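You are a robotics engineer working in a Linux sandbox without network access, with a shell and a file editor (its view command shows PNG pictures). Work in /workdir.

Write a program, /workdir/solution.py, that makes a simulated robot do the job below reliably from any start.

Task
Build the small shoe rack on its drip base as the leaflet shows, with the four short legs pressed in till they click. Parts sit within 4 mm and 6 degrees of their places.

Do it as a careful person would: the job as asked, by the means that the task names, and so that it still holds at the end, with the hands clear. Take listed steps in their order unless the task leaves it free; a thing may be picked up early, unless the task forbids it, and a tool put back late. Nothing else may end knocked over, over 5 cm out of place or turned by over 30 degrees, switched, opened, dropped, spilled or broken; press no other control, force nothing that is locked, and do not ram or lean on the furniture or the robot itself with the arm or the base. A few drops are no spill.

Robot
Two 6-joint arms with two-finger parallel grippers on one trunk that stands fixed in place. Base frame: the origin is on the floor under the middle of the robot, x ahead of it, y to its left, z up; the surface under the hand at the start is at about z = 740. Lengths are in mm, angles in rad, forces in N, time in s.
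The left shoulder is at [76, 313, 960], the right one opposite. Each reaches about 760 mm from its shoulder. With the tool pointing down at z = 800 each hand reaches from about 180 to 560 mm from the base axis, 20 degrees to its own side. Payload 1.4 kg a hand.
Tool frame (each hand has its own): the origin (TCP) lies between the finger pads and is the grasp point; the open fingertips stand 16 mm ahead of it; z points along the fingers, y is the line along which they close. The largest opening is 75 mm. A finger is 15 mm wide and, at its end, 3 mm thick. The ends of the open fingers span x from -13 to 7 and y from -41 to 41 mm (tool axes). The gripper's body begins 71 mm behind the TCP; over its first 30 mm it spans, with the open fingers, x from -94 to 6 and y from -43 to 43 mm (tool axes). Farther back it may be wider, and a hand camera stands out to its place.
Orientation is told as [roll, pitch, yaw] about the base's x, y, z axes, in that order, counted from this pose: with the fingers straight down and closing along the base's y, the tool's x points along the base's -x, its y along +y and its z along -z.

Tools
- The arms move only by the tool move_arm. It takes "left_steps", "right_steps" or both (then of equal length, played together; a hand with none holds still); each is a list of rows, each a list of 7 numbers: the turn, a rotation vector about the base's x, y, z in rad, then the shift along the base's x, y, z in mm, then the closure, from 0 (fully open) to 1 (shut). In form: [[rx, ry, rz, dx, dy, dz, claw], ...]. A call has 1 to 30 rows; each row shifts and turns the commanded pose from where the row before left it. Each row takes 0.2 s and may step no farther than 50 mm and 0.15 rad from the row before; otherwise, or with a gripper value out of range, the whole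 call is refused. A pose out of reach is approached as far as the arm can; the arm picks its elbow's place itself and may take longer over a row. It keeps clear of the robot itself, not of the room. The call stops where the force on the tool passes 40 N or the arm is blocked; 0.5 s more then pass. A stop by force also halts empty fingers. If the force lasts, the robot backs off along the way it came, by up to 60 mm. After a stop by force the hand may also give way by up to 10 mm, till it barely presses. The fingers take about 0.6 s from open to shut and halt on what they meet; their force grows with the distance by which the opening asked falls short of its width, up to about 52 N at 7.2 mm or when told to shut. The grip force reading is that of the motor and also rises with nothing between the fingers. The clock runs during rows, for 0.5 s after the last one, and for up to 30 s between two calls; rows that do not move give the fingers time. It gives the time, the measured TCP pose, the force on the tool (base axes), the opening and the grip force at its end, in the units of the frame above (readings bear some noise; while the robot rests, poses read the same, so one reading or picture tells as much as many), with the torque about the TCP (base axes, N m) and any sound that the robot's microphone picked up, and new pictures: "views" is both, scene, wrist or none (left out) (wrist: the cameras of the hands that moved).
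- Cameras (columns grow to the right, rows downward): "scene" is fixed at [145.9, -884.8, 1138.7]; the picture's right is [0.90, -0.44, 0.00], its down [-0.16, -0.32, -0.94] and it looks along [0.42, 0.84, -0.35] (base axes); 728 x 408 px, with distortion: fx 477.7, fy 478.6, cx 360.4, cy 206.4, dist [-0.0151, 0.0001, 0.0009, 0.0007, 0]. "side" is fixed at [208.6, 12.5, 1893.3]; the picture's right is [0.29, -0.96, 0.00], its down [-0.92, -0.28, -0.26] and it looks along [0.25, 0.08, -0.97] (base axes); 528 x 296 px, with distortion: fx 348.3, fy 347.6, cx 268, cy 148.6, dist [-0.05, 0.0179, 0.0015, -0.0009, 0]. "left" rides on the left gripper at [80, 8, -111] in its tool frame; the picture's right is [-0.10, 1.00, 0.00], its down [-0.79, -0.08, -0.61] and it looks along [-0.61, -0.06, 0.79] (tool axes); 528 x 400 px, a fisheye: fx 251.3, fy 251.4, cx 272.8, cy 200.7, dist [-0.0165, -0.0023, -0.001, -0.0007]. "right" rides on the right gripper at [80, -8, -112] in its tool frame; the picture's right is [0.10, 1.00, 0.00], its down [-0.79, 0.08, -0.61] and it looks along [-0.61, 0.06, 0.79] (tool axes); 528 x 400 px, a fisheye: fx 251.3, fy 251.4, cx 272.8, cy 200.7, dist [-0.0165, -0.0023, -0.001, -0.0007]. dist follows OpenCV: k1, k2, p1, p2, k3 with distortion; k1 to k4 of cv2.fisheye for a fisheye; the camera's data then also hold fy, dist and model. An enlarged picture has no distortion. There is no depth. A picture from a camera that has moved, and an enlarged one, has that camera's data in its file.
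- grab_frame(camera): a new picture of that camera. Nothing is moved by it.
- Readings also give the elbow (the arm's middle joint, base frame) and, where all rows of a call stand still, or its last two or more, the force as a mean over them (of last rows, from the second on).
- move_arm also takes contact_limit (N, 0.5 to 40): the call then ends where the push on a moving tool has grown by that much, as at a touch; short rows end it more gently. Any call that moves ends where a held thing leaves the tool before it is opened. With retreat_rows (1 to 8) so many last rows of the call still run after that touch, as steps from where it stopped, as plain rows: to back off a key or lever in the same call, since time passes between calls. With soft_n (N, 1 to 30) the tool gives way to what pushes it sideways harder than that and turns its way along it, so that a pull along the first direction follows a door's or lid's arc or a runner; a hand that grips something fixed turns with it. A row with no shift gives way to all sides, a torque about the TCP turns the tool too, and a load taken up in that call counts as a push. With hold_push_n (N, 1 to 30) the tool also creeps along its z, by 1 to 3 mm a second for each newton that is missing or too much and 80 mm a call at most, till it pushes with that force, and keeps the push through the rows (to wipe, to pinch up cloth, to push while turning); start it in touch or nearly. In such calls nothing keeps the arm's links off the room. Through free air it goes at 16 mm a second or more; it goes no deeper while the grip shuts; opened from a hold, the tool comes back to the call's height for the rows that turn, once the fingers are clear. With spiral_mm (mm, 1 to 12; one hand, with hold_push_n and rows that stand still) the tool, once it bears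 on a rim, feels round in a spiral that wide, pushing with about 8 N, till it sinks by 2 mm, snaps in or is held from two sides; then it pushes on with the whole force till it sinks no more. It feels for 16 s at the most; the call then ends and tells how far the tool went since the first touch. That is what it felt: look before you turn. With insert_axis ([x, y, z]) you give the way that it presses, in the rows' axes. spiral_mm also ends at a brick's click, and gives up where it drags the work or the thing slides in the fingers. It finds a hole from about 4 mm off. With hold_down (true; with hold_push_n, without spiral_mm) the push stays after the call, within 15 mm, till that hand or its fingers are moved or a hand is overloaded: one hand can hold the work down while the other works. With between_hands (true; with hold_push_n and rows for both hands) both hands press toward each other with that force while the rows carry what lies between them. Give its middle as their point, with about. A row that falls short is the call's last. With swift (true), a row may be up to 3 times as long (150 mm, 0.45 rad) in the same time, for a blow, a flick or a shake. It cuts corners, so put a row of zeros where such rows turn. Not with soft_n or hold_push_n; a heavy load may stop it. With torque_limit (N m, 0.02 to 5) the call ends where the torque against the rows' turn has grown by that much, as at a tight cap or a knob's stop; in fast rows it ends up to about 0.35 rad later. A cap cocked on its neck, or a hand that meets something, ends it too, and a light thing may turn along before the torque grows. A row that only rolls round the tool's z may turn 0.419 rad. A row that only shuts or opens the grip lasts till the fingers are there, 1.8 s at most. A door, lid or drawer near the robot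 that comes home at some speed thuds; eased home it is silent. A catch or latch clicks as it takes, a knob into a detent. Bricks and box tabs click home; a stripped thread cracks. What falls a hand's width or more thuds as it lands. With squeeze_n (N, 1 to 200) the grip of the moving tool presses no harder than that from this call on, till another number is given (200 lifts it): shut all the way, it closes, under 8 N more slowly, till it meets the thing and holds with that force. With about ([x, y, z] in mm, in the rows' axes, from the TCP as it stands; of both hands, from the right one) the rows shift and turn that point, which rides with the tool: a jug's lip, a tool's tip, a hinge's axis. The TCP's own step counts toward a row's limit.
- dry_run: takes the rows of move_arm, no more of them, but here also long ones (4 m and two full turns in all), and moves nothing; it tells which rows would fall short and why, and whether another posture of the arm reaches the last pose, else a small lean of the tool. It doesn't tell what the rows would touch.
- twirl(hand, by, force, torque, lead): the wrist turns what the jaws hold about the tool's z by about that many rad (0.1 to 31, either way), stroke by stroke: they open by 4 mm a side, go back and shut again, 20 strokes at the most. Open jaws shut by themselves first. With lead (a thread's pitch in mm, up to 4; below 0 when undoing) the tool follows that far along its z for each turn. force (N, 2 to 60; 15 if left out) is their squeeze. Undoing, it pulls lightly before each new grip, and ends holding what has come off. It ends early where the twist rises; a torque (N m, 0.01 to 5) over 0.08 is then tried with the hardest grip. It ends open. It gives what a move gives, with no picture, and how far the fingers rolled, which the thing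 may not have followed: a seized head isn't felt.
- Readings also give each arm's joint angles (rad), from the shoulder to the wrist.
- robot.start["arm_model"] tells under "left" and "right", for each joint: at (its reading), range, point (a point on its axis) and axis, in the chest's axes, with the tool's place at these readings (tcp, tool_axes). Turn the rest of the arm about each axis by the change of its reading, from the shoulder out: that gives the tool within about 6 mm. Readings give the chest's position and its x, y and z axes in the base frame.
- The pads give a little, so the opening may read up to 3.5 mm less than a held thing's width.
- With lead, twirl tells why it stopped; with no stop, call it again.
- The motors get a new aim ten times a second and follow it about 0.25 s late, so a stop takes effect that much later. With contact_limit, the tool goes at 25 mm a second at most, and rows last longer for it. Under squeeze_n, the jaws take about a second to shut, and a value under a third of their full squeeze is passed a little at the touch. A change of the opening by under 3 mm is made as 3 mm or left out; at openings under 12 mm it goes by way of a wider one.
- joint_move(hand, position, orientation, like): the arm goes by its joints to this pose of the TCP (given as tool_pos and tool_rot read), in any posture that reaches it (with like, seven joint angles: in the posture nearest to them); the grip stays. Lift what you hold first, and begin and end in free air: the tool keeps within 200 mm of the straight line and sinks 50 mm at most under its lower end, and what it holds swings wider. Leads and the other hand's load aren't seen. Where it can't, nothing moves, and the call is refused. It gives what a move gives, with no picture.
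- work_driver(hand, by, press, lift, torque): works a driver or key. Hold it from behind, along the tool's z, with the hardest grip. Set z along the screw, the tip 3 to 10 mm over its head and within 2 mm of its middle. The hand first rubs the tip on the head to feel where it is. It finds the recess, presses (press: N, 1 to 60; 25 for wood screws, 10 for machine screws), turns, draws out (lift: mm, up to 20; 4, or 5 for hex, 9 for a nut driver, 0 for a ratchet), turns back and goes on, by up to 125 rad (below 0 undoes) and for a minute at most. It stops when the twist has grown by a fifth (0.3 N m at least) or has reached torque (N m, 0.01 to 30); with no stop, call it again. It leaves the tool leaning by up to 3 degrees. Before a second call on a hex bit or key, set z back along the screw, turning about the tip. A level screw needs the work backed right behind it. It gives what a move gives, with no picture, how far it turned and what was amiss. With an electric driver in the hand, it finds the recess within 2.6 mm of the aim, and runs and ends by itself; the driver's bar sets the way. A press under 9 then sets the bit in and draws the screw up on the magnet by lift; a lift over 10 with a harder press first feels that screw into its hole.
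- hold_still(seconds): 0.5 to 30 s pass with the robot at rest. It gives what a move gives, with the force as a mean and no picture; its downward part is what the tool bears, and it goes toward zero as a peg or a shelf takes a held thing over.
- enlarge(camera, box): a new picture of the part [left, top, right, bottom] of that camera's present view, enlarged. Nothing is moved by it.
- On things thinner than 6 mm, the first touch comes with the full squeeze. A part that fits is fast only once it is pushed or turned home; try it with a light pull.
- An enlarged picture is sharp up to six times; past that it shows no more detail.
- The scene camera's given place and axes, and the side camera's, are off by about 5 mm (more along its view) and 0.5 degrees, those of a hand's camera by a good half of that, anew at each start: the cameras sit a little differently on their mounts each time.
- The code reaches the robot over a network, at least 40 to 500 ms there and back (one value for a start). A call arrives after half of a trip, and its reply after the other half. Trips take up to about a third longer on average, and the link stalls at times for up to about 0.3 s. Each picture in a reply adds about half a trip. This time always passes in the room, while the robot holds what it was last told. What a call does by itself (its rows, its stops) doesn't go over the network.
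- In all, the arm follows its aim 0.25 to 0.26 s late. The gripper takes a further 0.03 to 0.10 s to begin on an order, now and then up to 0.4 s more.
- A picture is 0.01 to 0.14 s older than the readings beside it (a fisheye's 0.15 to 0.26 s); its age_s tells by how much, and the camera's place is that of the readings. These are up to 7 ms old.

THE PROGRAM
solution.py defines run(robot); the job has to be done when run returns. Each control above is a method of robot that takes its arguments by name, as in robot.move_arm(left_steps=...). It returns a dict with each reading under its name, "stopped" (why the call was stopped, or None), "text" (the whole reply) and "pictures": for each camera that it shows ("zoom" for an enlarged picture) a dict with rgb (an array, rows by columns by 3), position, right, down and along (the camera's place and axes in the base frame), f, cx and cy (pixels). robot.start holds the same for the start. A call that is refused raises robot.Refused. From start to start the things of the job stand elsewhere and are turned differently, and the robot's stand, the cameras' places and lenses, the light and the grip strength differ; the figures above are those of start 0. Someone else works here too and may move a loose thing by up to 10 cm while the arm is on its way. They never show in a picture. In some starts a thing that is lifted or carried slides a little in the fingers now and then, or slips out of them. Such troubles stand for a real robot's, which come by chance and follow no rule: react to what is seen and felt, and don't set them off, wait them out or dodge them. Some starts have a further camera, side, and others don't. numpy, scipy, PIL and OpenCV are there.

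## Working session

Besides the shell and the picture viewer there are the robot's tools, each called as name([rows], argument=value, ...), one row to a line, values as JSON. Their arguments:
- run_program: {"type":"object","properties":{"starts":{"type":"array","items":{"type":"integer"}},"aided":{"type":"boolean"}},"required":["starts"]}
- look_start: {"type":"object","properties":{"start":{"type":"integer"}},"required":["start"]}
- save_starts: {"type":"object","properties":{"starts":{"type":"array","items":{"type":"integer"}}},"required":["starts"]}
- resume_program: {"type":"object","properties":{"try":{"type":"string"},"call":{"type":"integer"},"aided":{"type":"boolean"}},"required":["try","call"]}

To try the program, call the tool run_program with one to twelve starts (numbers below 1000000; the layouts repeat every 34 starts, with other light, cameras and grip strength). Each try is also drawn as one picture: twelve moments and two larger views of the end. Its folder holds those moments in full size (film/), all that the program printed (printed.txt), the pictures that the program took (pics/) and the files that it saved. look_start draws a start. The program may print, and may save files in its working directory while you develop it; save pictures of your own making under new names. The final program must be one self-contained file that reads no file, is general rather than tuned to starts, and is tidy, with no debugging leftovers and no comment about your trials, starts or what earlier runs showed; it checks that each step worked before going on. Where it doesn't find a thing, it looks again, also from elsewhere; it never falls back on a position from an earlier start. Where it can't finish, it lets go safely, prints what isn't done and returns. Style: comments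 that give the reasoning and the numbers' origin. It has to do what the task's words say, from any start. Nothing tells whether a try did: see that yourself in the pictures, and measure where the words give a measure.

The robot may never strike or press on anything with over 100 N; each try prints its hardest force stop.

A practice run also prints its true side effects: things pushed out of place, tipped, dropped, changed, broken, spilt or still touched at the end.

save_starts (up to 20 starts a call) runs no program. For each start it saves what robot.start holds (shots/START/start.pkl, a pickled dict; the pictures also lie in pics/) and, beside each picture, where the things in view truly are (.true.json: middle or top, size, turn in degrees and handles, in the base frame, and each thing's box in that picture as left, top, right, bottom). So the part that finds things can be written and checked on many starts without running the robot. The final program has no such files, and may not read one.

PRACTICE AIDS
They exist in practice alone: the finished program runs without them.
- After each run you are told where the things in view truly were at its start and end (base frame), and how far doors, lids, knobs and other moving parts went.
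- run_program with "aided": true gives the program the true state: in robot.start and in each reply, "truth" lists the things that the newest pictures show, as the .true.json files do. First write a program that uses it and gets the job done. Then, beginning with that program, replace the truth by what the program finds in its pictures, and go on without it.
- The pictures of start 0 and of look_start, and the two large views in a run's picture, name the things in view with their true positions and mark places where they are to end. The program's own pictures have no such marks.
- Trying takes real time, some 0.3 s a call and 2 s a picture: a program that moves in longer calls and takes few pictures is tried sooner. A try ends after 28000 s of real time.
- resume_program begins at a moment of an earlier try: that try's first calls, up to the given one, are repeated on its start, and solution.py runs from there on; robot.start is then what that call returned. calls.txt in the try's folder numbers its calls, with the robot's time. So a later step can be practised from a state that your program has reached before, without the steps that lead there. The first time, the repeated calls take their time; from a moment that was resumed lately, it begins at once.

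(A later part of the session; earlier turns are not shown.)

```bash
cd /workdir; cat src/g_job.py
```

```text
# ------------------------------------------------------------------------------------------------
# The job.
# ------------------------------------------------------------------------------------------------
BASE_SEAT, BAR_DEPTH = 8.0, 20.0
RISE = {"leg": LEG - BAR_DEPTH, "post": POST - BAR_DEPTH, "bar": POCKET_FLOOR}  # to the seat of the next part
HANDOVER, DETOUR = 3.0, 15.0  # costs, beside those of postures and gaps: of a handover, and of a further change of grip
IN_PADS = spread(2, 0.3, 2, 0.4, 2, 0.4), spread(5, 0.3, 5, 0.4, 2, 0.4)  # a held part can shift and turn only along the pads
NUDGED = spread(2, 2, 0, 0, 0, 1)         # a thing on the table that is about to be picked from
DEPTH = {"leg": BOSS_TOP - BASE_SEAT, "post": BAR_DEPTH, "handle": BAR_DEPTH, "bar": BAR_DEPTH, "rod": 12.0}
TIPS = {"leg": [[0, 0, 0]], "post": [[0, 0, 0]], "rod": [[0, -SOCKET_X, 0], [0, SOCKET_X, 0]],
        "bar": [[0, -SOCKET_Y, 0], [0, SOCKET_Y, 0]], "handle": [[0, -SOCKET_Y, 0], [0, SOCKET_Y, 0]]}
PLAY = {"leg": spread(0.2, 0.2, 0.5, 0.7, 0.7, 0), "post": spread(0.6, 0.6, 0.5, 1.5, 1.5, 0),
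        "bar": spread(1.5, 1.5, 0.7, 0.7, 1.5, 0.7), "rod": spread(1, 2, 0.7, 0.3, 0, 0.3),
        "handle": spread(1.5, 1.5, 0.7, 0.7, 2, 0.7)}
# A rod has only 2 mm of play at each end. So it comes down with one end low and 5 mm short of its wall,
# slides up to that wall, and only then is its other end lowered.
SLANT = pose(rot_x(-3 * DEG))
WAY_IN = {kind: [shift(0, 0, depth + 8), shift(0, 0, depth - 9)] for kind, depth in DEPTH.items()}
WAY_IN["rod"] = [shift(0, -5, 28) @ SLANT, shift(0, -5, 10.5) @ SLANT, shift(0, 2.5, 10.5) @ SLANT, shift(0, 2, 4)]


class Slot:
    """A place in the rack. It follows the parts that carry it, as they were last seen."""

    def __init__(self, kind, base, x, y, under=()):
        self.kind, self.base, self.x, self.y, self.under, self.part = kind, base, x, y, under, None
        self.z = under[0].z + RISE[under[0].kind] + ROD_R * (kind == "rod") if under else TABLE + BASE_SEAT

    @property
    def carriers(self):
        return [slot.part for slot in self.under]

    def pose(self):
        base, under = self.base.pose, [slot.part.pose if slot.part else slot.pose() for slot in self.under]
        if self.kind == "leg":
            return base @ shift(self.x, self.y, BASE_SEAT)
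        if self.kind in ("post", "handle"):
            y = self.y * np.sign(under[0][:3, 1] @ base[:3, 1])
            return pose(rot_z(yaw_of(under[0])), [*apply(under[0], [0, y, RISE["bar"]])[:2], self.z])
        if self.kind == "bar":  # its pockets face the middle
            ends = np.array([apply(T, [0, 0, RISE[self.under[0].kind] + BAR_DEPTH]) for T in under])
            along = -np.sign(self.x) * base[:3, 1]
        else:
            ends = np.array([apply(T, [0, self.y * np.sign(T[:3, 1] @ base[:3, 1]), POCKET_FLOOR + ROD_R]) for T in under])
            along = base[:3, 0]
        along = (ends[1] - ends[0]) * np.sign((ends[1] - ends[0]) @ along)
        return pose(rot_z(np.arctan2(-along[0], along[1])), [*ends.mean(0)[:2], self.z])


def rack_slots(base):
    """All places, as the leaflet's steps 2 to 8."""
    ends, sides = (-SOCKET_X, SOCKET_X), (-SOCKET_Y, SOCKET_Y)
    pegs = [Slot("leg", base, x, y) for x in ends for y in sides]
    steps = [pegs]
    for tier in range(2):
        bars = [Slot("bar", base, x, 0, [peg for peg in pegs if peg.x == x]) for x in ends]
        rods = [Slot("rod", base, 0, y, bars) for y in (-POCKET_PITCH, 0, POCKET_PITCH)]
        pegs = [Slot("post", base, bar.x, y, [bar]) for bar in bars for y in sides]
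        steps += [bars, rods, [Slot("handle", base, bar.x, 0, [bar]) for bar in bars] if tier else pegs]
    return steps


class Job(Table):
    def __init__(self, robot):
        super().__init__(robot)
        self.steps = []                            # the slots
        self.tried, self.past = [], [np.zeros(3)]  # the parts and the lookouts that were tried for the present one
        self.base_stays = False

    def stand_off(self, arm, T, opening=None):
        """The nearest pose above or behind T that is well clear of all things, with a free line to T.
        The less the arm is known there, the more room it keeps."""
        other, results = self.other(arm), []
        room = min(10 + 2.5 * norm(arm.calibration.doubt(arm.calibration.joints(T))[:3]), FAR)
        for direction in (EZ, -T[:3, 2], unit(EZ - T[:3, 2]), unit(-T[:3, 2] * [1, 1, 0] + 0.2 * EZ)):
            line = np.array([shift(*(d * direction)) @ T for d in range(0, 121, 8)])
            q = arm.calibration.joints(line)
            gaps = clearance(arm.balls(q, opening, loaded=False), self.obstacles(), other.balls(other.q[None])[0])
            cost = posture_cost(q)
            for k in range(3, len(line)):
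                results.append((cost[k] - min(gaps[1:k].min(), 6) - min(gaps[k], room) / 2 + 0.1 * k, len(results), line[k]))
        return min(results)[2]

    # -- picking ---------------------------------------------------------------------------------
    def approach(self, arm, part, twin, grip, opening):
        """Brings the hand to the pose part.pose @ twin @ grip, with a look from just before it."""
        kind, other, root = part.kind, self.other(arm), part.chain()[-1]

        def goal():
            return part.pose @ twin @ grip

        def gate():
            return goal() @ shift(0, 0, -45) if other.held is part else self.stand_off(arm, goal(), opening)

        self.go(arm, gate(), opening)
        for _ in range(3):  # a look that corrects much has started far off, and is checked by another
            before = inv(arm.pose) @ goal()
            if other.held is part:
                shares = self.look([arm], [other.hand])
            else:
                root.sigma = np.maximum(root.sigma, NUDGED * (root is not self.base))
                shares = self.look([arm], list(dict.fromkeys([root, part])), lambda: [part.corners()] * (kind == "bar"))
            if shares.get(part, 0) < GONE - 0.05:
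                raise Missing(part)
            change, T = norm((inv(arm.pose) @ goal() - before)[:3, 3]), gate()
            arm.line(T, step=6)
            arm.settle(T, within=1.5, tries=2)
            if change < 7:
                break
        arm.enter(goal())
        arm.settle(goal(), within=1.2, tries=2)

    def close_on(self, arm, part, twin, grip):
        kind, opening = part.kind, WIDTH[part.kind] + 2 * MARGIN
        self.approach(arm, part, twin, grip, opening)
        if kind != "base" and part.shape.distance(grip[None, :3, 3])[0] > 5:  # the fingertips go down to the table
            arm.line(part.pose @ twin @ grip @ shift(0, 0, 6), step=2, learn=0)
        arm.set_opening(0)
        if abs(arm.width - WIDTH[kind] + 1.5) > 3.5:
            arm.set_opening(opening)
            raise Trouble(f"the fingers missed the {kind}")

    def grasp(self, arm, part, twin, grip):
        self.close_on(arm, part, twin, grip)
        slip = untwist(inv(arm.pose) @ part.pose @ twin @ grip) * [1, 0, 1, 0, 1, 0]
        arm.grip.put(arm.hand, twist(slip), IN_PADS[part.kind == "rod"])
        part.put(arm.grip, inv(grip), np.zeros(6))
        arm.held, self.other(arm).held = part, None

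    def let_go(self, arm, parent, place, sigma):
        """Opens the fingers on a part that is supported at `place`, and takes the hand away."""
        part = arm.held
        arm.relax()
        arm.held = None
        part.put(parent, place if parent is None else inv(parent.pose) @ place, sigma)
        self.withdraw(arm, part)

    def withdraw(self, arm, part):
        arm.set_opening(WIDTH[part.kind] + 2 * MARGIN)
        arm.line(self.stand_off(arm, arm.pose), step=6)

    def pick(self, arm, part, k):
        """Lifts a part by its grip number k, unless the hand has it already."""
        if arm.held is not part:
            grip = GRIPS[part.kind][0][k]
            twin = inv(part.pose) @ reach_table(arm, part.kind, part.pose, grip[None], self.obstacles(), True)[1][0]
            self.tried.append(part)
            self.park(self.other(arm))
            self.grasp(arm, part, twin, grip)
            arm.line(raised(arm.pose, LIFT[part.kind]), step=5)
            self.tried.pop()

    def hand_over(self, giver, meeting, twin, grip):
        part, taker = giver.held, self.other(giver)
        self.go(giver, meeting)
        self.grasp(taker, part, twin, grip)
        giver.set_opening(WIDTH[part.kind] + 2 * MARGIN)
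        giver.line(giver.pose @ shift(0, 0, -45))
        self.park(giver)

    # -- placing ---------------------------------------------------------------------------------
    def watch(self, arm, points, past):
        """A camera can't tell distance well, so the other arm comes to look at the points from across
        this one's line of sight. Returns the arms that look."""
        watcher, eye = self.other(arm), arm.eye.pose
        blind, urgent = unit((points - eye[:3, 3]) * [1, 1, 0]), 1.5 - 0.5 * in_sight(apply(inv(eye), points), 0.9)

        def worth(eyes):
            rays = points - eyes[:, None]
            across, steep = abs(np.cross(unit(rays * [1, 1, 0]), blind)[..., 2]), -unit(rays)[..., 2]
            return (urgent * (0.2 + across) * np.clip(steep / 0.35, 0, 1) * np.clip((0.95 - steep) / 0.25, 0.3, 1)
                    / np.maximum(norm(rays), 200) * np.clip(cdist(eyes, past).min(1, keepdims=True) / 80, 0.1, 1))

        for _ in range(3):
            total, T = self.lookout(watcher, points, worth, 0.7)
            past.append((T @ watcher.eye.rel)[:3, 3])
            if total > 0 and self.route(watcher, T, 0) is not None:
                self.go(watcher, T, opening=0)
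                return [arm, watcher]
        return [arm]

    def insert(self, arm, slot, twin):
        """Brings the held part into its slot, such that it has the pose slot.pose() @ twin there."""
        part, kind, past = arm.held, slot.kind, [np.zeros(3)]
        tips, way_in = np.array(TIPS[kind], float), WAY_IN[kind]

        def tool(place):
            return slot.pose() @ place @ twin @ inv(arm.grip.rel @ part.rel)

        def offsets():
            return apply(inv(slot.pose()) @ part.pose @ inv(twin), tips) - tips

        def ends():
            return [apply(slot.pose(), tip + [[0, 0, DEPTH[kind] - 12], [0, 0, DEPTH[kind] + 22]]) for tip in tips]

        self.go(arm, tool(raised(way_in[0], 6)))
        for _ in range(2):
            arm.shake(tool(raised(way_in[0], 6)))
            lookers = self.watch(arm, apply(slot.pose(), tips + [0, 0, DEPTH[kind] + 5]), past)
            for _ in range(3):  # a look that corrects much has started far off, and is checked by another
                before = offsets()
                self.check_hold(arm, self.look(lookers, slot.carriers, ends), slot)
                change = norm((offsets() - before)[:, :2]).max()
                self.note_look(kind, before, offsets())
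                arm.line(tool(way_in[0]), step=4)
                arm.settle(tool(way_in[0]), apply(arm.grip.rel @ part.rel @ inv(twin), tips))
                if change < 3:
                    break
            arm.clicked = False
            if kind == "rod":  # friction leaves the hand up to 9 mm high, which would take the low end over the wall
                arm.line(tool(way_in[1]), step=2, learn=0.9)
            for place in way_in[1:]:
                arm.line(tool(place), step=2, learn=0)
            if offsets()[:, 2].max() < DEPTH[kind] - 4:
                arm.line(tool(shift(0, 0, -2)), step=3, learn=0)
            for push in (3,) if kind == "rod" else (3, 5, 7):  # wriggling lets the chamfers lead the hand
                height = offsets()[:, 2].mean()
                arm.shake(tool(shift(0, 0, max(height - 3, 0))), (0, 0, -push), learn=0, size=0.7 if kind == "rod" else 1)
                if offsets()[:, 2].mean() < 1 and height < 3.5:
                    break
            if kind == "leg" and offsets()[0, 2] < 10:
                self.press(arm)
            elif offsets()[:, 2].mean() > 2:
                self.look(lookers, slot.carriers, ends)
            self.note_look('in', offsets(), offsets())
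            if arm.clicked if kind == "leg" else offsets()[:, 2].max() < 7:
                break
            arm.relax()
            arm.line(raised(arm.pose, way_in[0][2, 3] + 6 - offsets()[:, 2].mean()), step=4)
        else:
            raise Trouble(f"the {kind} doesn't go in")
        slot.part = part
        self.let_go(arm, self.base, slot.pose(), PLAY[kind])
        if kind != "leg":
            self.verify([slot], lookers, ends)

    def press(self, arm):
        """Pushes a leg home. It clicks at 7 to 15 N. The arm counts as blocked from about 25 N on, and at full
        reach from 14; wriggling then frees what the joints' friction has taken of the push."""
        try:
            for push in (10, 14, 18, 21, 24):
                if not arm.clicked:
                    arm.line(arm.pose, force=(0, 0, -push), learn=0, rest=3)
        except Stopped:
            for push in (8, 11):
                if not arm.clicked:
                    with contextlib.suppress(Stopped):
                        arm.shake(arm.pose, (0, 0, -push), learn=0)

    def check_hold(self, arm, shares, slot):
        if shares.get(arm.held, 1) < GONE - 0.1:
            raise Trouble(f"the {slot.kind} doesn't show in the fingers")
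        for body in slot.carriers or [self.base]:
            if shares.get(body, 1) < GONE - 0.1:
                raise Missing(body)

    def verify(self, slots, arms, close=None):
        """Looks whether the parts sit in these slots. One that doesn't is taken as loose again."""
        for slot in slots:
            slot.part.sigma = PLAY[slot.kind] + spread(0, 0, 2, 0.7 * (len(TIPS[slot.kind]) > 1), 0, 0)
        shares = self.look(arms, list(dict.fromkeys(b for slot in slots for b in slot.carriers + [slot.part])), close)
        for slot in slots:
            part, tips = slot.part, np.array(TIPS[slot.kind], float)
            off = apply(inv(slot.pose()) @ part.pose, tips) - tips
            part.sigma = PLAY[slot.kind]
            self.note_look('PLACED ' + slot.kind + f' {shares.get(part, -1):.2f}', off, off)
            if shares.get(part, 1) < GONE - 0.05 or off[:, 2].max() > 3.5:
                slot.part, part.home = None, part.rel
                raise Trouble(f"the {slot.kind} doesn't sit in its place")

    def note_look(self, *a):
        pass

    # -- choosing --------------------------------------------------------------------------------
    def pick_costs(self, parts):
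        """For each arm and part, what each grip costs. A part in a hand is the only choice, as it is held.
        A pick that went wrong makes that part dearer."""
        costs = {}
        for arm in self.arms:
            if arm.held:
                same = abs(GRIPS[arm.held.kind][0] - inv(arm.held.rel)).max((1, 2)) < 1e-3
                return {(arm, arm.held): np.where(same, 0, np.inf)}
< truncated lines 284-374 >
...at[arm][0])] if onward < limit]
        cost, arm, part, k, spot, place = min(results, key=lambda r: r[0], default=(np.inf,) * 6)
        if cost < np.inf:
            self.note("restage " + part.kind, cost, arm.side, GRIPS[part.kind][0][k], spot)
            self.pick(arm, part, k)
            self.stand(arm, spot, inv(spot) @ place)
        return cost < np.inf

    def stand(self, arm, spot, twin):
        part = arm.held

        def tool(height):
            return raised(spot, height) @ twin @ inv(arm.grip.rel @ part.rel)

        self.go(arm, tool(36))
        self.look([arm])
        arm.line(tool(8), step=5)
        arm.settle(tool(8), within=2)
        arm.line(tool(-3), step=2.5, learn=0)
        now = part.pose @ inv(twin)
        self.let_go(arm, None, pose(rot_z(yaw_of(now)), [*now[:2, 3], spot[2, 3]]), NUDGED)
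        self.look([arm], [part])

    def plan_poke(self, part):
        """The cost, arm, first tool pose and push for shoving a lying part along itself to where it can be taken."""
        bodies, ends, plans = self.obstacles(part), apply(part.pose, part.shape.tubes[0, :6].reshape(2, 3)), []
        turns = [aim(yaw * DEG, lean * DEG, roll * DEG)
                 for yaw in range(0, 360, 30) for lean in (0, 20, 40) for roll in (-20, 0, 20)]
        for (near, far), length in itertools.product((ends, ends[::-1]), (25, 50, 80, 120)):
            along = unit((far - near) * [1, 1, 0])
            swept = stations(part.pose, shift(*length * along) @ part.pose, 4)
            after = min(reach_table(arm, part.kind, swept[-1], GRIPS[part.kind][0], bodies)[0].min() for arm in self.arms)
            blocked = ramp(clearance(placed(raised(swept, 4), part.shape.balls), bodies).min(), -3, -8)
            push = (14 + length) * along  # the fingertips start 14 mm before the end, and 2 mm off its middle
            starts = np.array([pose(R, near - 14 * along + side * np.cross(EZ, along) - 2 * EZ) @ shift(0, 0, -16)
                               for R in turns for side in (-2, 2)])
            path = np.concatenate([shift(*d) @ starts for d in (30 * EZ, 0 * push, push / 2, push)])
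            for arm in self.arms:
                q = arm.calibration.joints(path, 3)
                balls = arm.balls(q, 0)
                gaps = np.r_[clearance(balls, bodies), clearance(balls[:len(balls) // 2], [part])].reshape(6, -1).min(0)
                cost = (posture_cost(q) + arm.dislike(q)).reshape(4, -1).mean(0) + gap_cost(gaps)
                plans.append((cost.min() + min(after, 25) + 30 * blocked + length / 30, arm, starts[cost.argmin()], push))
        return min(plans, key=lambda plan: plan[0])

    def poke(self, part):
        """A leg, post or rod that has rolled against something leaves no room for a finger beside it. The shut
        fingers push it along till one end is free. Tells whether they could."""
        if part.kind in ("bar", "handle") or np.ptp(part.corners()[:, 2]) > 30:
            return False
        cost, arm, start, push = self.plan_poke(part)
        self.note("poke", cost, arm.side, inv(part.pose) @ start, shift(*push) @ start)
        if cost < np.inf:
            grip = inv(part.pose) @ start
            self.park(self.other(arm))
            self.approach(arm, part, np.eye(4), grip, 0)
            # Aimed 3 mm low, so that the joints' friction can't take the tips over the end.
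            arm.line(shift(*push - 3 * EZ) @ part.pose @ grip, step=3, learn=0)
            arm.relax()
            arm.line(raised(shift(*-8 * unit(push)) @ arm.pose, 40), step=5)
            self.forget(part)
            self.find_lost(self.open_slots())
        return cost < np.inf

    def within_reach(self, T, limit):
        """Whether each slot could be reached at a cost under the limit, were the base at T."""
        base = Body("base", SHAPES["base"], rel=T)
        slots = sorted(sum(rack_slots(base), []), key=lambda s: (s.kind != "bar", -s.pose()[0, 3]))
        return all(any((reach_table(arm, s.kind, s.pose(), GRIPS[s.kind][0], bodies)[0] + GRIPS[s.kind][1]).min() < limit
                       for arm in self.arms) for bodies in (None, [base]) for s in slots)

    def plan_drag(self, path, bodies):
        """The cost, arm and grip for sliding the base through these poses."""
        (grips, liking), plans = GRIPS["base"], [(np.inf, None, None)]
        for arm in self.arms:
            q = np.array([arm.calibration.joints(T @ grips, 2) for T in path])
            cost = posture_cost(q).mean(0) + liking + arm.dislike(q[0])
            for k in np.argsort(cost)[:20]:
                balls = arm.balls(q[:, k], WIDTH["base"] + 2 * MARGIN)
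                gap = min(clearance(balls, bodies).min() - 4, clearance(balls[:1], [self.base])[0])
                plans.append((cost[k] + gap_cost(gap), arm, grips[k]))
        return min(plans, key=lambda p: p[0])

    def drag(self, arm, grip, path):
        """Slides the base along the path by a boss. The round boss turns a little between the pads, so the
        hand looks after each stretch, and goes on only while it has room for the rest."""
        base = self.base
        self.park(self.other(arm))
        self.close_on(arm, base, np.eye(4), grip)
        try:
            for T in [*path[1:], path[-1], path[-1]]:  # the base lags, and catches up at the end
                grip = inv(base.pose) @ arm.pose
                q = arm.calibration.joints(T[None] @ grip)
                if posture_cost(q)[0] > 10 or clearance(arm.balls(q), self.obstacles(base))[0] < 3:
                    break
                arm.line(T @ grip, step=4)
                now = arm.pose @ inv(grip)
                base.put(None, on_table(*now[:2, 3], yaw_of(now)), NEW)
                arm.view = self.picture(arm)
                locate([arm.view], [base], [base])
                if self.fit([arm], [arm], [arm.view], []).get(base, 0) < GONE:
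                    raise Missing(base)
                self.note_look('drag', way(T, base.pose)[None] * [1, 1, 1, 57, 57, 57], 0 * T[:1, :1])
        finally:
            arm.relax()
            self.withdraw(arm, base)

    def bring_near(self):
        """Slides the empty base, as little as will do, to where all its slots are within easy reach.
        A bar that is in the way is stood aside instead; the next call then goes on."""
        base, shares = self.base, np.linspace(0, 1, 9)
        moves = np.array([[x, y, 0, 0, 0, yaw * DEG] for x in range(-200, 1, 20) for y in range(-100, 101, 25)
                          for yaw in range(-90, 91, 10)])
        paths = moved(np.tile(base.pose, (len(moves) * 9, 1, 1)), (moves[:, None] * shares[:, None]).reshape(-1, 6))
        rim, blocked = base.shape.edges[::7, :4] * [1, 1, 1, 0], {}
        for body in self.obstacles(base):
            if body.parent is None:  # the fingers need 18 mm between the base and a bar
                gaps = side_gap(paths, rim, [body]).reshape(-1, 9)
                blocked[body] = (gaps < np.minimum(gaps[:, :1] - 2 + 20 * shares, 18)).any(1)
        effort = norm(moves[:, :2]) + 180 * abs(moves[:, 5]) + sum(
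            np.where(rows, 150 if body.kind == "bar" else np.inf, 0) for body, rows in blocked.items())
        for k in np.argsort(effort)[:np.isfinite(effort).sum()]:
            path, bars = paths[9 * k:9 * k + 9], [body for body, rows in blocked.items() if rows[k]]
            if not self.within_reach(path[-1], 0.7):
                continue
            cost, arm, grip = self.plan_drag(path, self.obstacles(base, *bars))
            if cost < 5 and not bars:
                self.note("drag", cost, arm.side, grip, path[-1])
                self.drag(arm, grip, path)
                return True
            room = [Body("", base.shape, rel=T) for T in path] + [Body("", SHAPES["rack"], rel=path[-1])]
            if cost < 5 and self.restage(self.pick_costs(bars), keep_clear=room):
                return True
        return False

    # -- the whole -------------------------------------------------------------------------------
    def is_stuck(self, arm):
        """Whether the held part is still in or on another thing."""
        return arm.held and clearance(placed(arm.held.pose[None], arm.held.shape.balls), self.obstacles())[0] < -2

    def back_off(self):
        """Takes away any push, and brings both hands into free air."""
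        for arm in self.arms:
            arm.relax()
            if clearance(arm.balls(arm.q[None]), self.obstacles())[0] < 6:
                arm.line(raised(arm.pose, 30) if arm.held else self.stand_off(arm, arm.pose), step=5)
            if self.is_stuck(arm):
                raise Trouble(f"the {arm.held.kind} doesn't come free")

    def recover(self, trouble):
        """A thing that didn't show is looked at from elsewhere, and is sought if it doesn't show from there."""
        if isinstance(trouble, Dropped):
            self.forget(trouble.body)
        else:
            for arm in self.arms:
                arm.shunned += [arm.goal] * (arm.goal is not None)
        self.back_off()
        if isinstance(trouble, Missing) and trouble.body in self.obstacles():
            body = trouble.body
            views = self.overview(body.corners(), np.ones(8), self.past)
            for thing in [body.chain()[-1]] + [body] * (body.parent is not self.base or body in self.astray()):
                hit, total = tally(views, outlined(self.family(thing)))
                if hit < (GONE + 0.05) * total or (thing is body and total < 6 and len(self.past) > 2):
                    self.forget(thing)
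                    break
        for part in self.astray():
            if self.tried.count(part) % 3 == 2:  # it may have been a false find
                self.doubted.append(part.pose)
                self.tried.append(part)
                self.forget(part)
        self.find_lost(self.open_slots())

    def open_slots(self):
        """The empty slots that a part could have dropped into."""
        return [slot for slot in self.empty_slots() if all(slot.carriers)]

    def empty_slots(self):
        """In the leaflet's order; within a step, the far ones first, so that none is reached for over another."""
        return [slot for step in self.steps for slot in sorted(step, key=lambda s: -s.pose()[0, 3]) if slot.part is None]

    def next_step(self):
        slot, loose = self.empty_slots()[0], [arm.held for arm in self.arms if arm.held] or self.astray()
        if loose and loose[0].kind != slot.kind:  # it was only being moved out of the way
            if not self.restage(self.pick_costs(loose[:1])):
                self.change_grip(loose[0])
        elif self.base_stays or self.within_reach(self.base.pose, 2.5) or not self.bring_near():
            self.base_stays = True
            self.fill(slot)

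    def change_grip(self, part):
        """Passes a part from hand to hand, so that it is held as it can be stood on the table."""
        plans = self.handovers(self.pick_costs([part]), {arm: GRIPS[part.kind][1] for arm in self.arms})
        cost, arm, part, k, handover = min(plans, key=lambda plan: plan[0], default=(np.inf,) * 5)
        if cost == np.inf:
            raise Trouble("a part lies where no hand can take it")
        self.pick(arm, part, k)
        self.hand_over(arm, *handover)

    def build(self):
        """Goes on till all slots are filled. After a step that went wrong it recovers and tries anew."""
        self.steps, trouble = self.steps or rack_slots(self.base), None
        while self.empty_slots():
            left, self.tried, self.doubted, self.past = len(self.empty_slots()), [], [], [np.zeros(3)]
            for arm in self.arms:
                arm.shunned = []
            for _ in range(20):
                try:
                    if trouble:
                        self.recover(trouble)
                    trouble = self.arms[0].goal = self.arms[1].goal = None
                    self.next_step()
                except DeadEnd:
                    raise
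                except Trouble as new:
                    print(f"Trying anew: {new}.")
                    trouble = new
                if len(self.empty_slots()) < left:
                    break
            else:
                raise DeadEnd(str(trouble or "the next part can't be brought to its place"))

    def inspect(self):
        """Looks over the whole rack from three sides. Returns the slots whose parts don't show in their places."""
        slots, past = sum(self.steps, []), [np.zeros(3)]
        points = np.concatenate([slot.part.corners() for slot in slots])
        views = [view for _ in range(3) for view in self.overview(points, np.ones(len(points)), past)]
        found = agreement(samples(views, [slot.part for slot in slots]))
        self.note_inspect(found)
        return [slot for slot in slots for hit, total in [found[slot.part]]
                if total > 12 and hit < GONE * total and not self.shows(slot.part)]

    def shows(self, part):
        """Whether a part fits two close looks from different places."""
        past = [np.zeros(3)]
        views = [view for _ in range(2) for view in self.overview(part.corners(), np.ones(8), past, True)]
        locate(views, [part], [part], tries=2)
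        hit, total = tally(views, [part])
        self.note_find(part, 'shows', hit, total, 0)
        return hit >= (GONE - 0.05) * total

    def note_inspect(self, *a):
        pass

    def finish(self):
        """Sets down what the hands still hold, and takes them out of the way."""
        for arm in self.arms:
            for _ in range(3):
                try:
                    if self.is_stuck(arm):  # what it is stuck on carries it
                        self.let_go(arm, None, arm.held.pose, np.zeros(6))
                    self.back_off()
                    if arm.held and not self.restage(self.pick_costs([])):
                        self.stand(arm, raised(arm.held.pose, TABLE - arm.held.corners()[:, 2].min()), np.eye(4))
                    self.park(arm)
                    break
                except Trouble as trouble:
                    print(f"While leaving: {trouble}.")

    def work(self):
        self.build()
        wrong = self.inspect()
        if wrong and all(slot in self.steps[-1] + self.steps[-2] for slot in wrong):  # nothing rests on these
            for slot in wrong:
                self.forget(slot.part)
                slot.part = None
            self.find_lost(self.open_slots())
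            self.build()
            wrong = self.inspect()
        if wrong:
            print(f"These parts don't seem to sit right: {', '.join(slot.kind for slot in wrong)}.")


def run(robot):
    job = Job(robot)
    try:
        job.survey()
        job.work()
    except Trouble as trouble:
        left = [slot.kind for slot in job.empty_slots()] if job.steps else ["all parts"]
        print(f"The work has stopped: {trouble}. Still to be placed: {', '.join(left) or 'nothing'}.")
    job.finish()
```

```bash
cd /workdir; sed -n 283,376p src/g_job.py
```

```text
                return {(arm, arm.held): np.where(same, 0, np.inf)}
        for arm, part in itertools.product(self.arms, parts):
            cost = reach_table(arm, part.kind, part.pose, GRIPS[part.kind][0], self.obstacles(), True)[0]
            costs[arm, part] = cost + 1.5 * self.tried.count(part)
        return costs

    def handovers(self, here, there):
        """Plans in which one hand picks a part and the other takes it over."""
        firsts, plans = {}, []
        picks = [(c + more, arm, k, part) for (arm, part), cost in here.items()
                 for k, (c, more) in enumerate(zip(cost, GRIPS[part.kind][1] + crowding(part.kind))) if c < np.inf]
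        for _, arm, k, part in sorted(picks, key=lambda pick: pick[0]):
            firsts.setdefault((arm, k), part)
        for (arm, k), part in list(firsts.items())[:8]:
            (grips, liking), taker = GRIPS[part.kind], self.other(arm)
            cost, *handover = plan_handover(arm, taker, part.kind, grips[k], np.minimum(there[taker], 2 * liking + DETOUR),
                                            self.obstacles())
            plans.append((here[arm, part][k] + liking[k] + HANDOVER + cost, arm, part, k, handover))
        return plans

    def astray(self):
        """Parts that have fallen or sit badly. They are in the way of any other, and are taken first."""
        used = [slot.part for step in self.steps for slot in step]
        return [b for b in self.things if b.parent is self.base and b not in used]

    def fill(self, slot):
        """Brings a part into the slot in the easiest way, or else takes one step toward that."""
        kind, (grips, liking) = slot.kind, GRIPS[slot.kind]
        astray = [b for b in self.astray() if b.kind == kind]
        here = self.pick_costs(astray or [b for b in self.things if b.kind == kind and b.parent is not self.base])
        if not here:
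            raise DeadEnd(f"no {kind} is left")
        if slot in self.steps[1]:  # bars near the base go first: they are hard to get at once the rack is tall
            gap = {bar: self.base.shape.distance(apply(inv(self.base.pose), bar.corners())).min() for _, bar in here}
            here = {(arm, bar): cost + 2.5 * ramp(gap[bar], 20, 70) for (arm, bar), cost in here.items()}
        if astray and min(cost.min() for cost in here.values()) > 16 and self.poke(astray[0]):
            return
        there = {arm: reach_table(arm, kind, slot.pose(), arm.grips(kind), self.obstacles(*astray))[0] + liking
                 for arm in self.arms}
        plans = [(cost[k] + there[arm][k], arm, part, k, None) for (arm, part), cost in here.items()
                 for k in [np.argmin(cost + there[arm])]]
        direct = min(plan[0] for plan in plans)
        if kind == "bar" and direct > 9 and self.restage(here, there, direct - 2):
            return
        if direct > (9 if kind == "bar" else 6):
            plans += self.handovers(here, there)
        cost, arm, part, k, handover = min(plans, key=lambda plan: plan[0])
        self.note(kind, cost, arm.side, grips[k], tuple(handover) if handover else None)
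        if cost == np.inf:
            if kind == "bar" or not self.restage(here, there):
                raise Trouble(f"no hand can bring a {kind} to its place")
            return
        self.pick(arm, part, k)
        if handover:
            self.hand_over(arm, *handover)
        else:
            place = reach_table(arm, kind, slot.pose(), arm.grips(kind)[k, None], self.obstacles())[1][0]
            self.insert(arm, slot, inv(slot.pose()) @ place)

    def note(self, *a):
        pass

    # -- making room -----------------------------------------------------------------------------
    def free_spots(self, part, bodies):
        """Places on the table, well clear of the bodies, where a part may be stood."""
        front = front_of(self.obstacles()) + 8
        spots = np.array([raised(on_table(x, y, yaw * DEG), -part.shape.low[2]) for x in np.arange(front, 620, 25)
                          for y in range(-425, 426, 25) for yaw in range(0, 360, 15)])
        spots = spots[placed(spots, part.shape.balls)[:, :, 0].min(1) >= front]
        return spots[side_gap(spots, part.shape.balls[::2], [b for b in bodies if b.parent is None]) > 18]

    def restage(self, here, there=None, limit=np.inf, keep_clear=()):
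        """Stands one of the parts in `here` somewhere else on the table, such that taking it from there to a
        place whose grips cost `there` costs less than the limit. Tells whether that could be done."""
        results = []
        for part in {part for _, part in here}:
            kind, (grips, liking) = part.kind, GRIPS[part.kind]
            bodies = self.obstacles(part) + list(keep_clear)
            spots = self.free_spots(part, bodies)
            before = {arm: cost + liking for (arm, p), cost in here.items() if p is part}
            after = there or {arm: liking for arm in self.arms}

            def rough(costs):
                return np.min([(posture_cost(inverse(spots[:, None] @ grips[best], arm.side)) + cost[best]).min(1)
                               for arm, cost in costs.items() for best in [np.argsort(cost)[:24:2]]], 0)

            total = rough(before) + rough(after)
            for spot in spots[[k for k in np.argsort(total)[:240:12] if total[k] < np.inf]]:
                at = {arm: reach_table(arm, kind, spot, grips, bodies) for arm in self.arms}
                onward = min((at[arm][0] + after[arm]).min() for arm in self.arms)
                results += [(cost[k] + at[arm][0][k] + onward, arm, part, k, spot, at[arm][1][k]) for arm, cost in before.items()
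                            for k in [np.argmin(cost + at[arm][0])] if onward < limit]
        cost, arm, part, k, spot, place = min(results, key=lambda r: r[0], default=(np.inf,) * 6)
        if cost < np.inf:
```

```bash
cd /workdir; sed -n 85,200p runs/036_start45/printed.txt | cut -c1-170 | grep -v "^ *[0-9]* *move\|^ *[0-9]* *joint" | head -90; ls runs/036_start45/ov | head -80 | tr '\n' ' '
```

```text
      find bar 0.47 [ 373. -401.] 4 hit 19/77 worst 0.24
      find bar 0.38 [ 368. -445.] 180 hit 1/74 worst 0.01
      find bar 0.36 [ 368. -388.] 14 hit -1/76 worst -0.01
      find bar 0.31 [ 372. -491.] 172 hit -12/68 worst -0.18
  lead bar [491. 146.] -86
    [9] open l 0 -> 0.0 [0.0 0.0 0.0 0.0 0.0 0.0]
    [10] open l 0 -> 0.0 [0.0 0.0 0.0 0.0 0.0 0.0]
    [10] go l [408.1 36.0 954.7] err [-1.2 -0.1 0.4 0.2 0.2 -0.1] q [-0.57  0.72  0.93  1.38 -0.06  0.57] t 36.5
      find bar 0.9 [490. 146.] 94 hit 66/85 worst 0.77
      find bar 0.55 [490. 146.] -86 hit 61/90 worst 0.68
      find bar 0.49 [450. 142.] 98 hit -4/98 worst -0.04
      find bar 0.37 [529. 138.] 81 hit -3/84 worst -0.04
      find bar 0.34 [450. 145.] 75 hit -15/96 worst -0.16
      find bar face [490. 147.] -86 hit 64/41 worst 0.00
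      find bar confirm [490. 147.] 94 hit 186/244 worst 0.00
      find hand fit [410.  34.] 180 hit 342/432 worst 0.00
  [12] scout4 l [2.9 -1.8 1.1 -0.2 0.1 -0.1] known ['base', 'leaflet', 'rest', 'bar'] cpu 15
      find holder 0.66 [499. 320.] 21 hit 197/233 worst 0.70
      find holder 0.65 [494. 318.] -159 hit 112/220 worst 0.14
      find holder 0.53 [499. 320.] -159 hit 107/223 worst 0.27
      find holder 0.49 [499. 320.] 21 hit 196/234 worst 0.70
      find holder 0.43 [ 408. -128.] 174 hit 66/298 worst 0.07
      find holder 0.42 [ 634. -661.] 37 hit 20/128 worst 0.09
      find bar 0.7 [ 354. -141.] -2 hit 53/72 worst 0.74
      find bar 0.65 [ 302. -156.] 173 hit 54/64 worst 0.84
      find bar 0.59 [313.  50.] -180 hit 65/80 worst 0.80
      find bar 0.56 [561. 386.] 22 hit 1/57 worst 0.02
      find bar 0.54 [ 301. -156.] 173 hit 52/64 worst 0.81
      find bar 0.53 [486. 351.] 22 hit 4/55 worst 0.08
  lead holder [499. 320.] 21
    [12] open l 0 -> 0.0 [0.0 0.0 0.0 0.0 0.0 0.0]
    [13] open l 0 -> 0.0 [0.0 0.0 0.0 0.0 0.0 0.0]
    [13] go l [391.1 184.5 1051.9] err [1.5 -0.5 0.1 -0.1 -0.1 0.1] q [-0.19  0.2   1.35  1.3  -0.21  0.38] t 43.9
      find holder 0.73 [500. 321.] 21 hit 197/241 worst 0.73
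      find holder 0.7 [495. 319.] -159 hit 132/245 worst 0.22
      find holder 0.49 [516. 277.] 21 hit 126/251 worst 0.19
      find holder 0.47 [495. 318.] -159 hit 132/245 worst 0.21
      find holder 0.39 [487. 344.] -147 hit 63/256 worst 0.01
      find holder 0.39 [483. 364.] 21 hit 118/270 worst 0.00
      find hand fit [396. 184.] -169 hit 468/576 worst 0.00
  [14] scout5 l [3.0 0.2 2.6 -0.6 -0.1 -0.1] known ['base', 'leaflet', 'rest', 'bar', 'holder'] cpu 19
      find bar 0.78 [ 355. -141.] -3 hit 31/43 worst 0.71
      find bar 0.66 [674. 655.] 135 hit 6/36 worst 0.18
      find bar 0.58 [ 354. -150.] -0 hit 20/43 worst 0.46
      find bar 0.43 [ 354. -106.] 5 hit 5/51 worst 0.11
      find bar 0.43 [ 355. -234.] 5 hit 15/41 worst 0.36
      find bar 0.36 [490. 146.] 94 hit 45/63 worst 0.71
  lead bar [ 354. -141.] -3
    [14] open r 0 -> 0.0 [0.0 0.0 0.0 0.0 0.0 0.0]
    [15] open r 0 -> 0.0 [0.0 0.0 0.0 0.0 0.0 0.0]
    [15] go r [358.9 -175.8 995.4] err [0.8 0.1 1.7 0.1 -0.3 -0.2] q [ 0.33  0.21  1.52  1.24  0.04 -0.41] t 51.3
      find bar 0.82 [ 354. -142.] 178 hit 55/73 worst 0.76
      find bar 0.75 [ 301. -156.] 173 hit 71/93 worst 0.76
      find bar 0.48 [308. -90.] -5 hit 26/91 worst 0.29
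      find bar 0.44 [ 352. -175.] -5 hit 4/80 worst 0.05
      find bar 0.42 [ 329. -136.] 156 hit 28/71 worst 0.39
      find bar 0.41 [ 335. -152.] -158 hit 19/78 worst 0.24
      find bar face [ 355. -141.] -2 hit 46/64 worst 0.00
      find bar confirm [ 355. -141.] -2 hit 172/216 worst 0.00
      find hand fit [ 359. -173.] 175 hit 542/673 worst 0.00
  [17] scout6 r [-1.0 2.4 0.1 -0.3 -0.5 0.2] known ['base', 'leaflet', 'rest', 'bar', 'holder', 'bar'] cpu 22
      find bar 0.91 [313.  50.] -180 hit 57/75 worst 0.75
      find bar 0.77 [ 301. -155.] -7 hit 67/96 worst 0.70
      find bar 0.63 [313.  52.] -0 hit 47/73 worst 0.65
      find bar 0.62 [312. -14.] -2 hit 21/85 worst 0.24
      find bar 0.57 [311. -36.] 178 hit 26/87 worst 0.29
      find bar 0.53 [307. -88.] -5 hit 26/91 worst 0.29
  lead bar [313.  50.] -180
    [17] open r 0 -> 0.0 [0.0 0.0 0.0 0.0 0.0 0.0]
    [18] open r 0 -> 0.0 [0.0 0.0 0.0 0.0 0.0 0.0]
    [18] go r [294.8 -43.7 975.3] err [-0.3 -1.2 -2.8 -0.3 0.5 0.1] q [ 0.85  0.27  1.53  1.13 -0.11 -0.23] t 58.1
      find bar 0.97 [313.  51.] -180 hit 72/88 worst 0.82
      find bar 0.5 [312.  28.] 176 hit 2/98 worst 0.02
      find bar 0.43 [307.  90.] 14 hit -23/91 worst -0.26
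      find bar 0.39 [318.  90.] -16 hit -16/89 worst -0.18
      find bar face [313.  52.] 0 hit 69/48 worst 0.00
      find bar confirm [313.  52.] -180 hit 207/275 worst 0.00
      find hand fit [296. -43.] -144 hit 418/504 worst 0.00
  [20] scout7 r [2.0 1.4 -2.2 -0.2 0.3 0.2] known ['base', 'leaflet', 'rest', 'bar', 'holder', 'bar', 'bar'] cpu 25
      find bar 0.6 [239. 655.] 175 hit 9/23 worst 0.38
      find bar 0.51 [235. 603.] 167 hit 11/26 worst 0.40
      find bar 0.48 [313.  49.] -180 hit 65/82 worst 0.80
      find bar 0.45 [224. 330.] 179 hit 18/51 worst 0.35
      find bar 0.45 [ 317. -157.] 6 hit 17/76 worst 0.23
      find bar 0.45 [223. 282.] 179 hit 20/48 worst 0.41
  lead bar [ 302. -156.] 173
    [20] open r 0 -> 0.0 [0.0 0.0 0.0 0.0 0.0 0.0]
    [21] open r 0 -> 0.0 [0.0 0.0 0.0 0.0 0.0 0.0]
    [21] go r [302.1 -250.6 973.2] err [1.7 0.1 2.4 -0.2 -0.8 0.1] q [-0.17 -0.07  2.01  1.11  0.45 -0.53] t 66.2
      find bar 0.79 [ 302. -156.] 173 hit 62/87 worst 0.71
001.pkl 001_0.jpg 002.pkl 002_0.jpg 003.pkl 003_0.jpg 004.pkl 004_0.jpg 004_1.jpg 005.pkl 005_0.jpg 006.pkl 006_0.jpg 006_1.jpg 007.pkl 007_0.jpg 007_1.jpg 008.pkl 008_0.jpg 008_1.jpg 009.pkl 009_0.jpg 009_1.jpg 010.pkl 010_0.jpg 010_1.jpg 010_2.jpg 011.pkl 011_0.jpg 012.pkl 012_0.jpg 012_1.jpg 012_2.jpg 013.pkl 013_0.jpg 014.pkl 014_0.jpg 014_1.jpg 014_2.jpg 015.pkl 015_0.jpg 016.pkl 016_0.jpg 016_1.jpg 016_2.jpg 017.pkl 017_0.jpg 018.pkl 018_0.jpg 018_1.jpg 018_2.jpg 019.pkl 019_0.jpg 019_1.jpg 019_2.jpg 020.pkl 020_0.jpg 021.pkl 021_0.jpg 021_1.jpg 021_2.jpg 022.pkl 022_0.jpg 022_1.jpg 022_2.jpg 023.pkl 023_0.jpg 024.pkl 024_0.jpg 024_1.jpg 024_2.jpg 024_3.jpg 025.pkl 025_0.jpg 025_1.jpg 025_2.jpg 026.pkl 026_0.jpg 026_1.jpg 026_2.jpg 
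```

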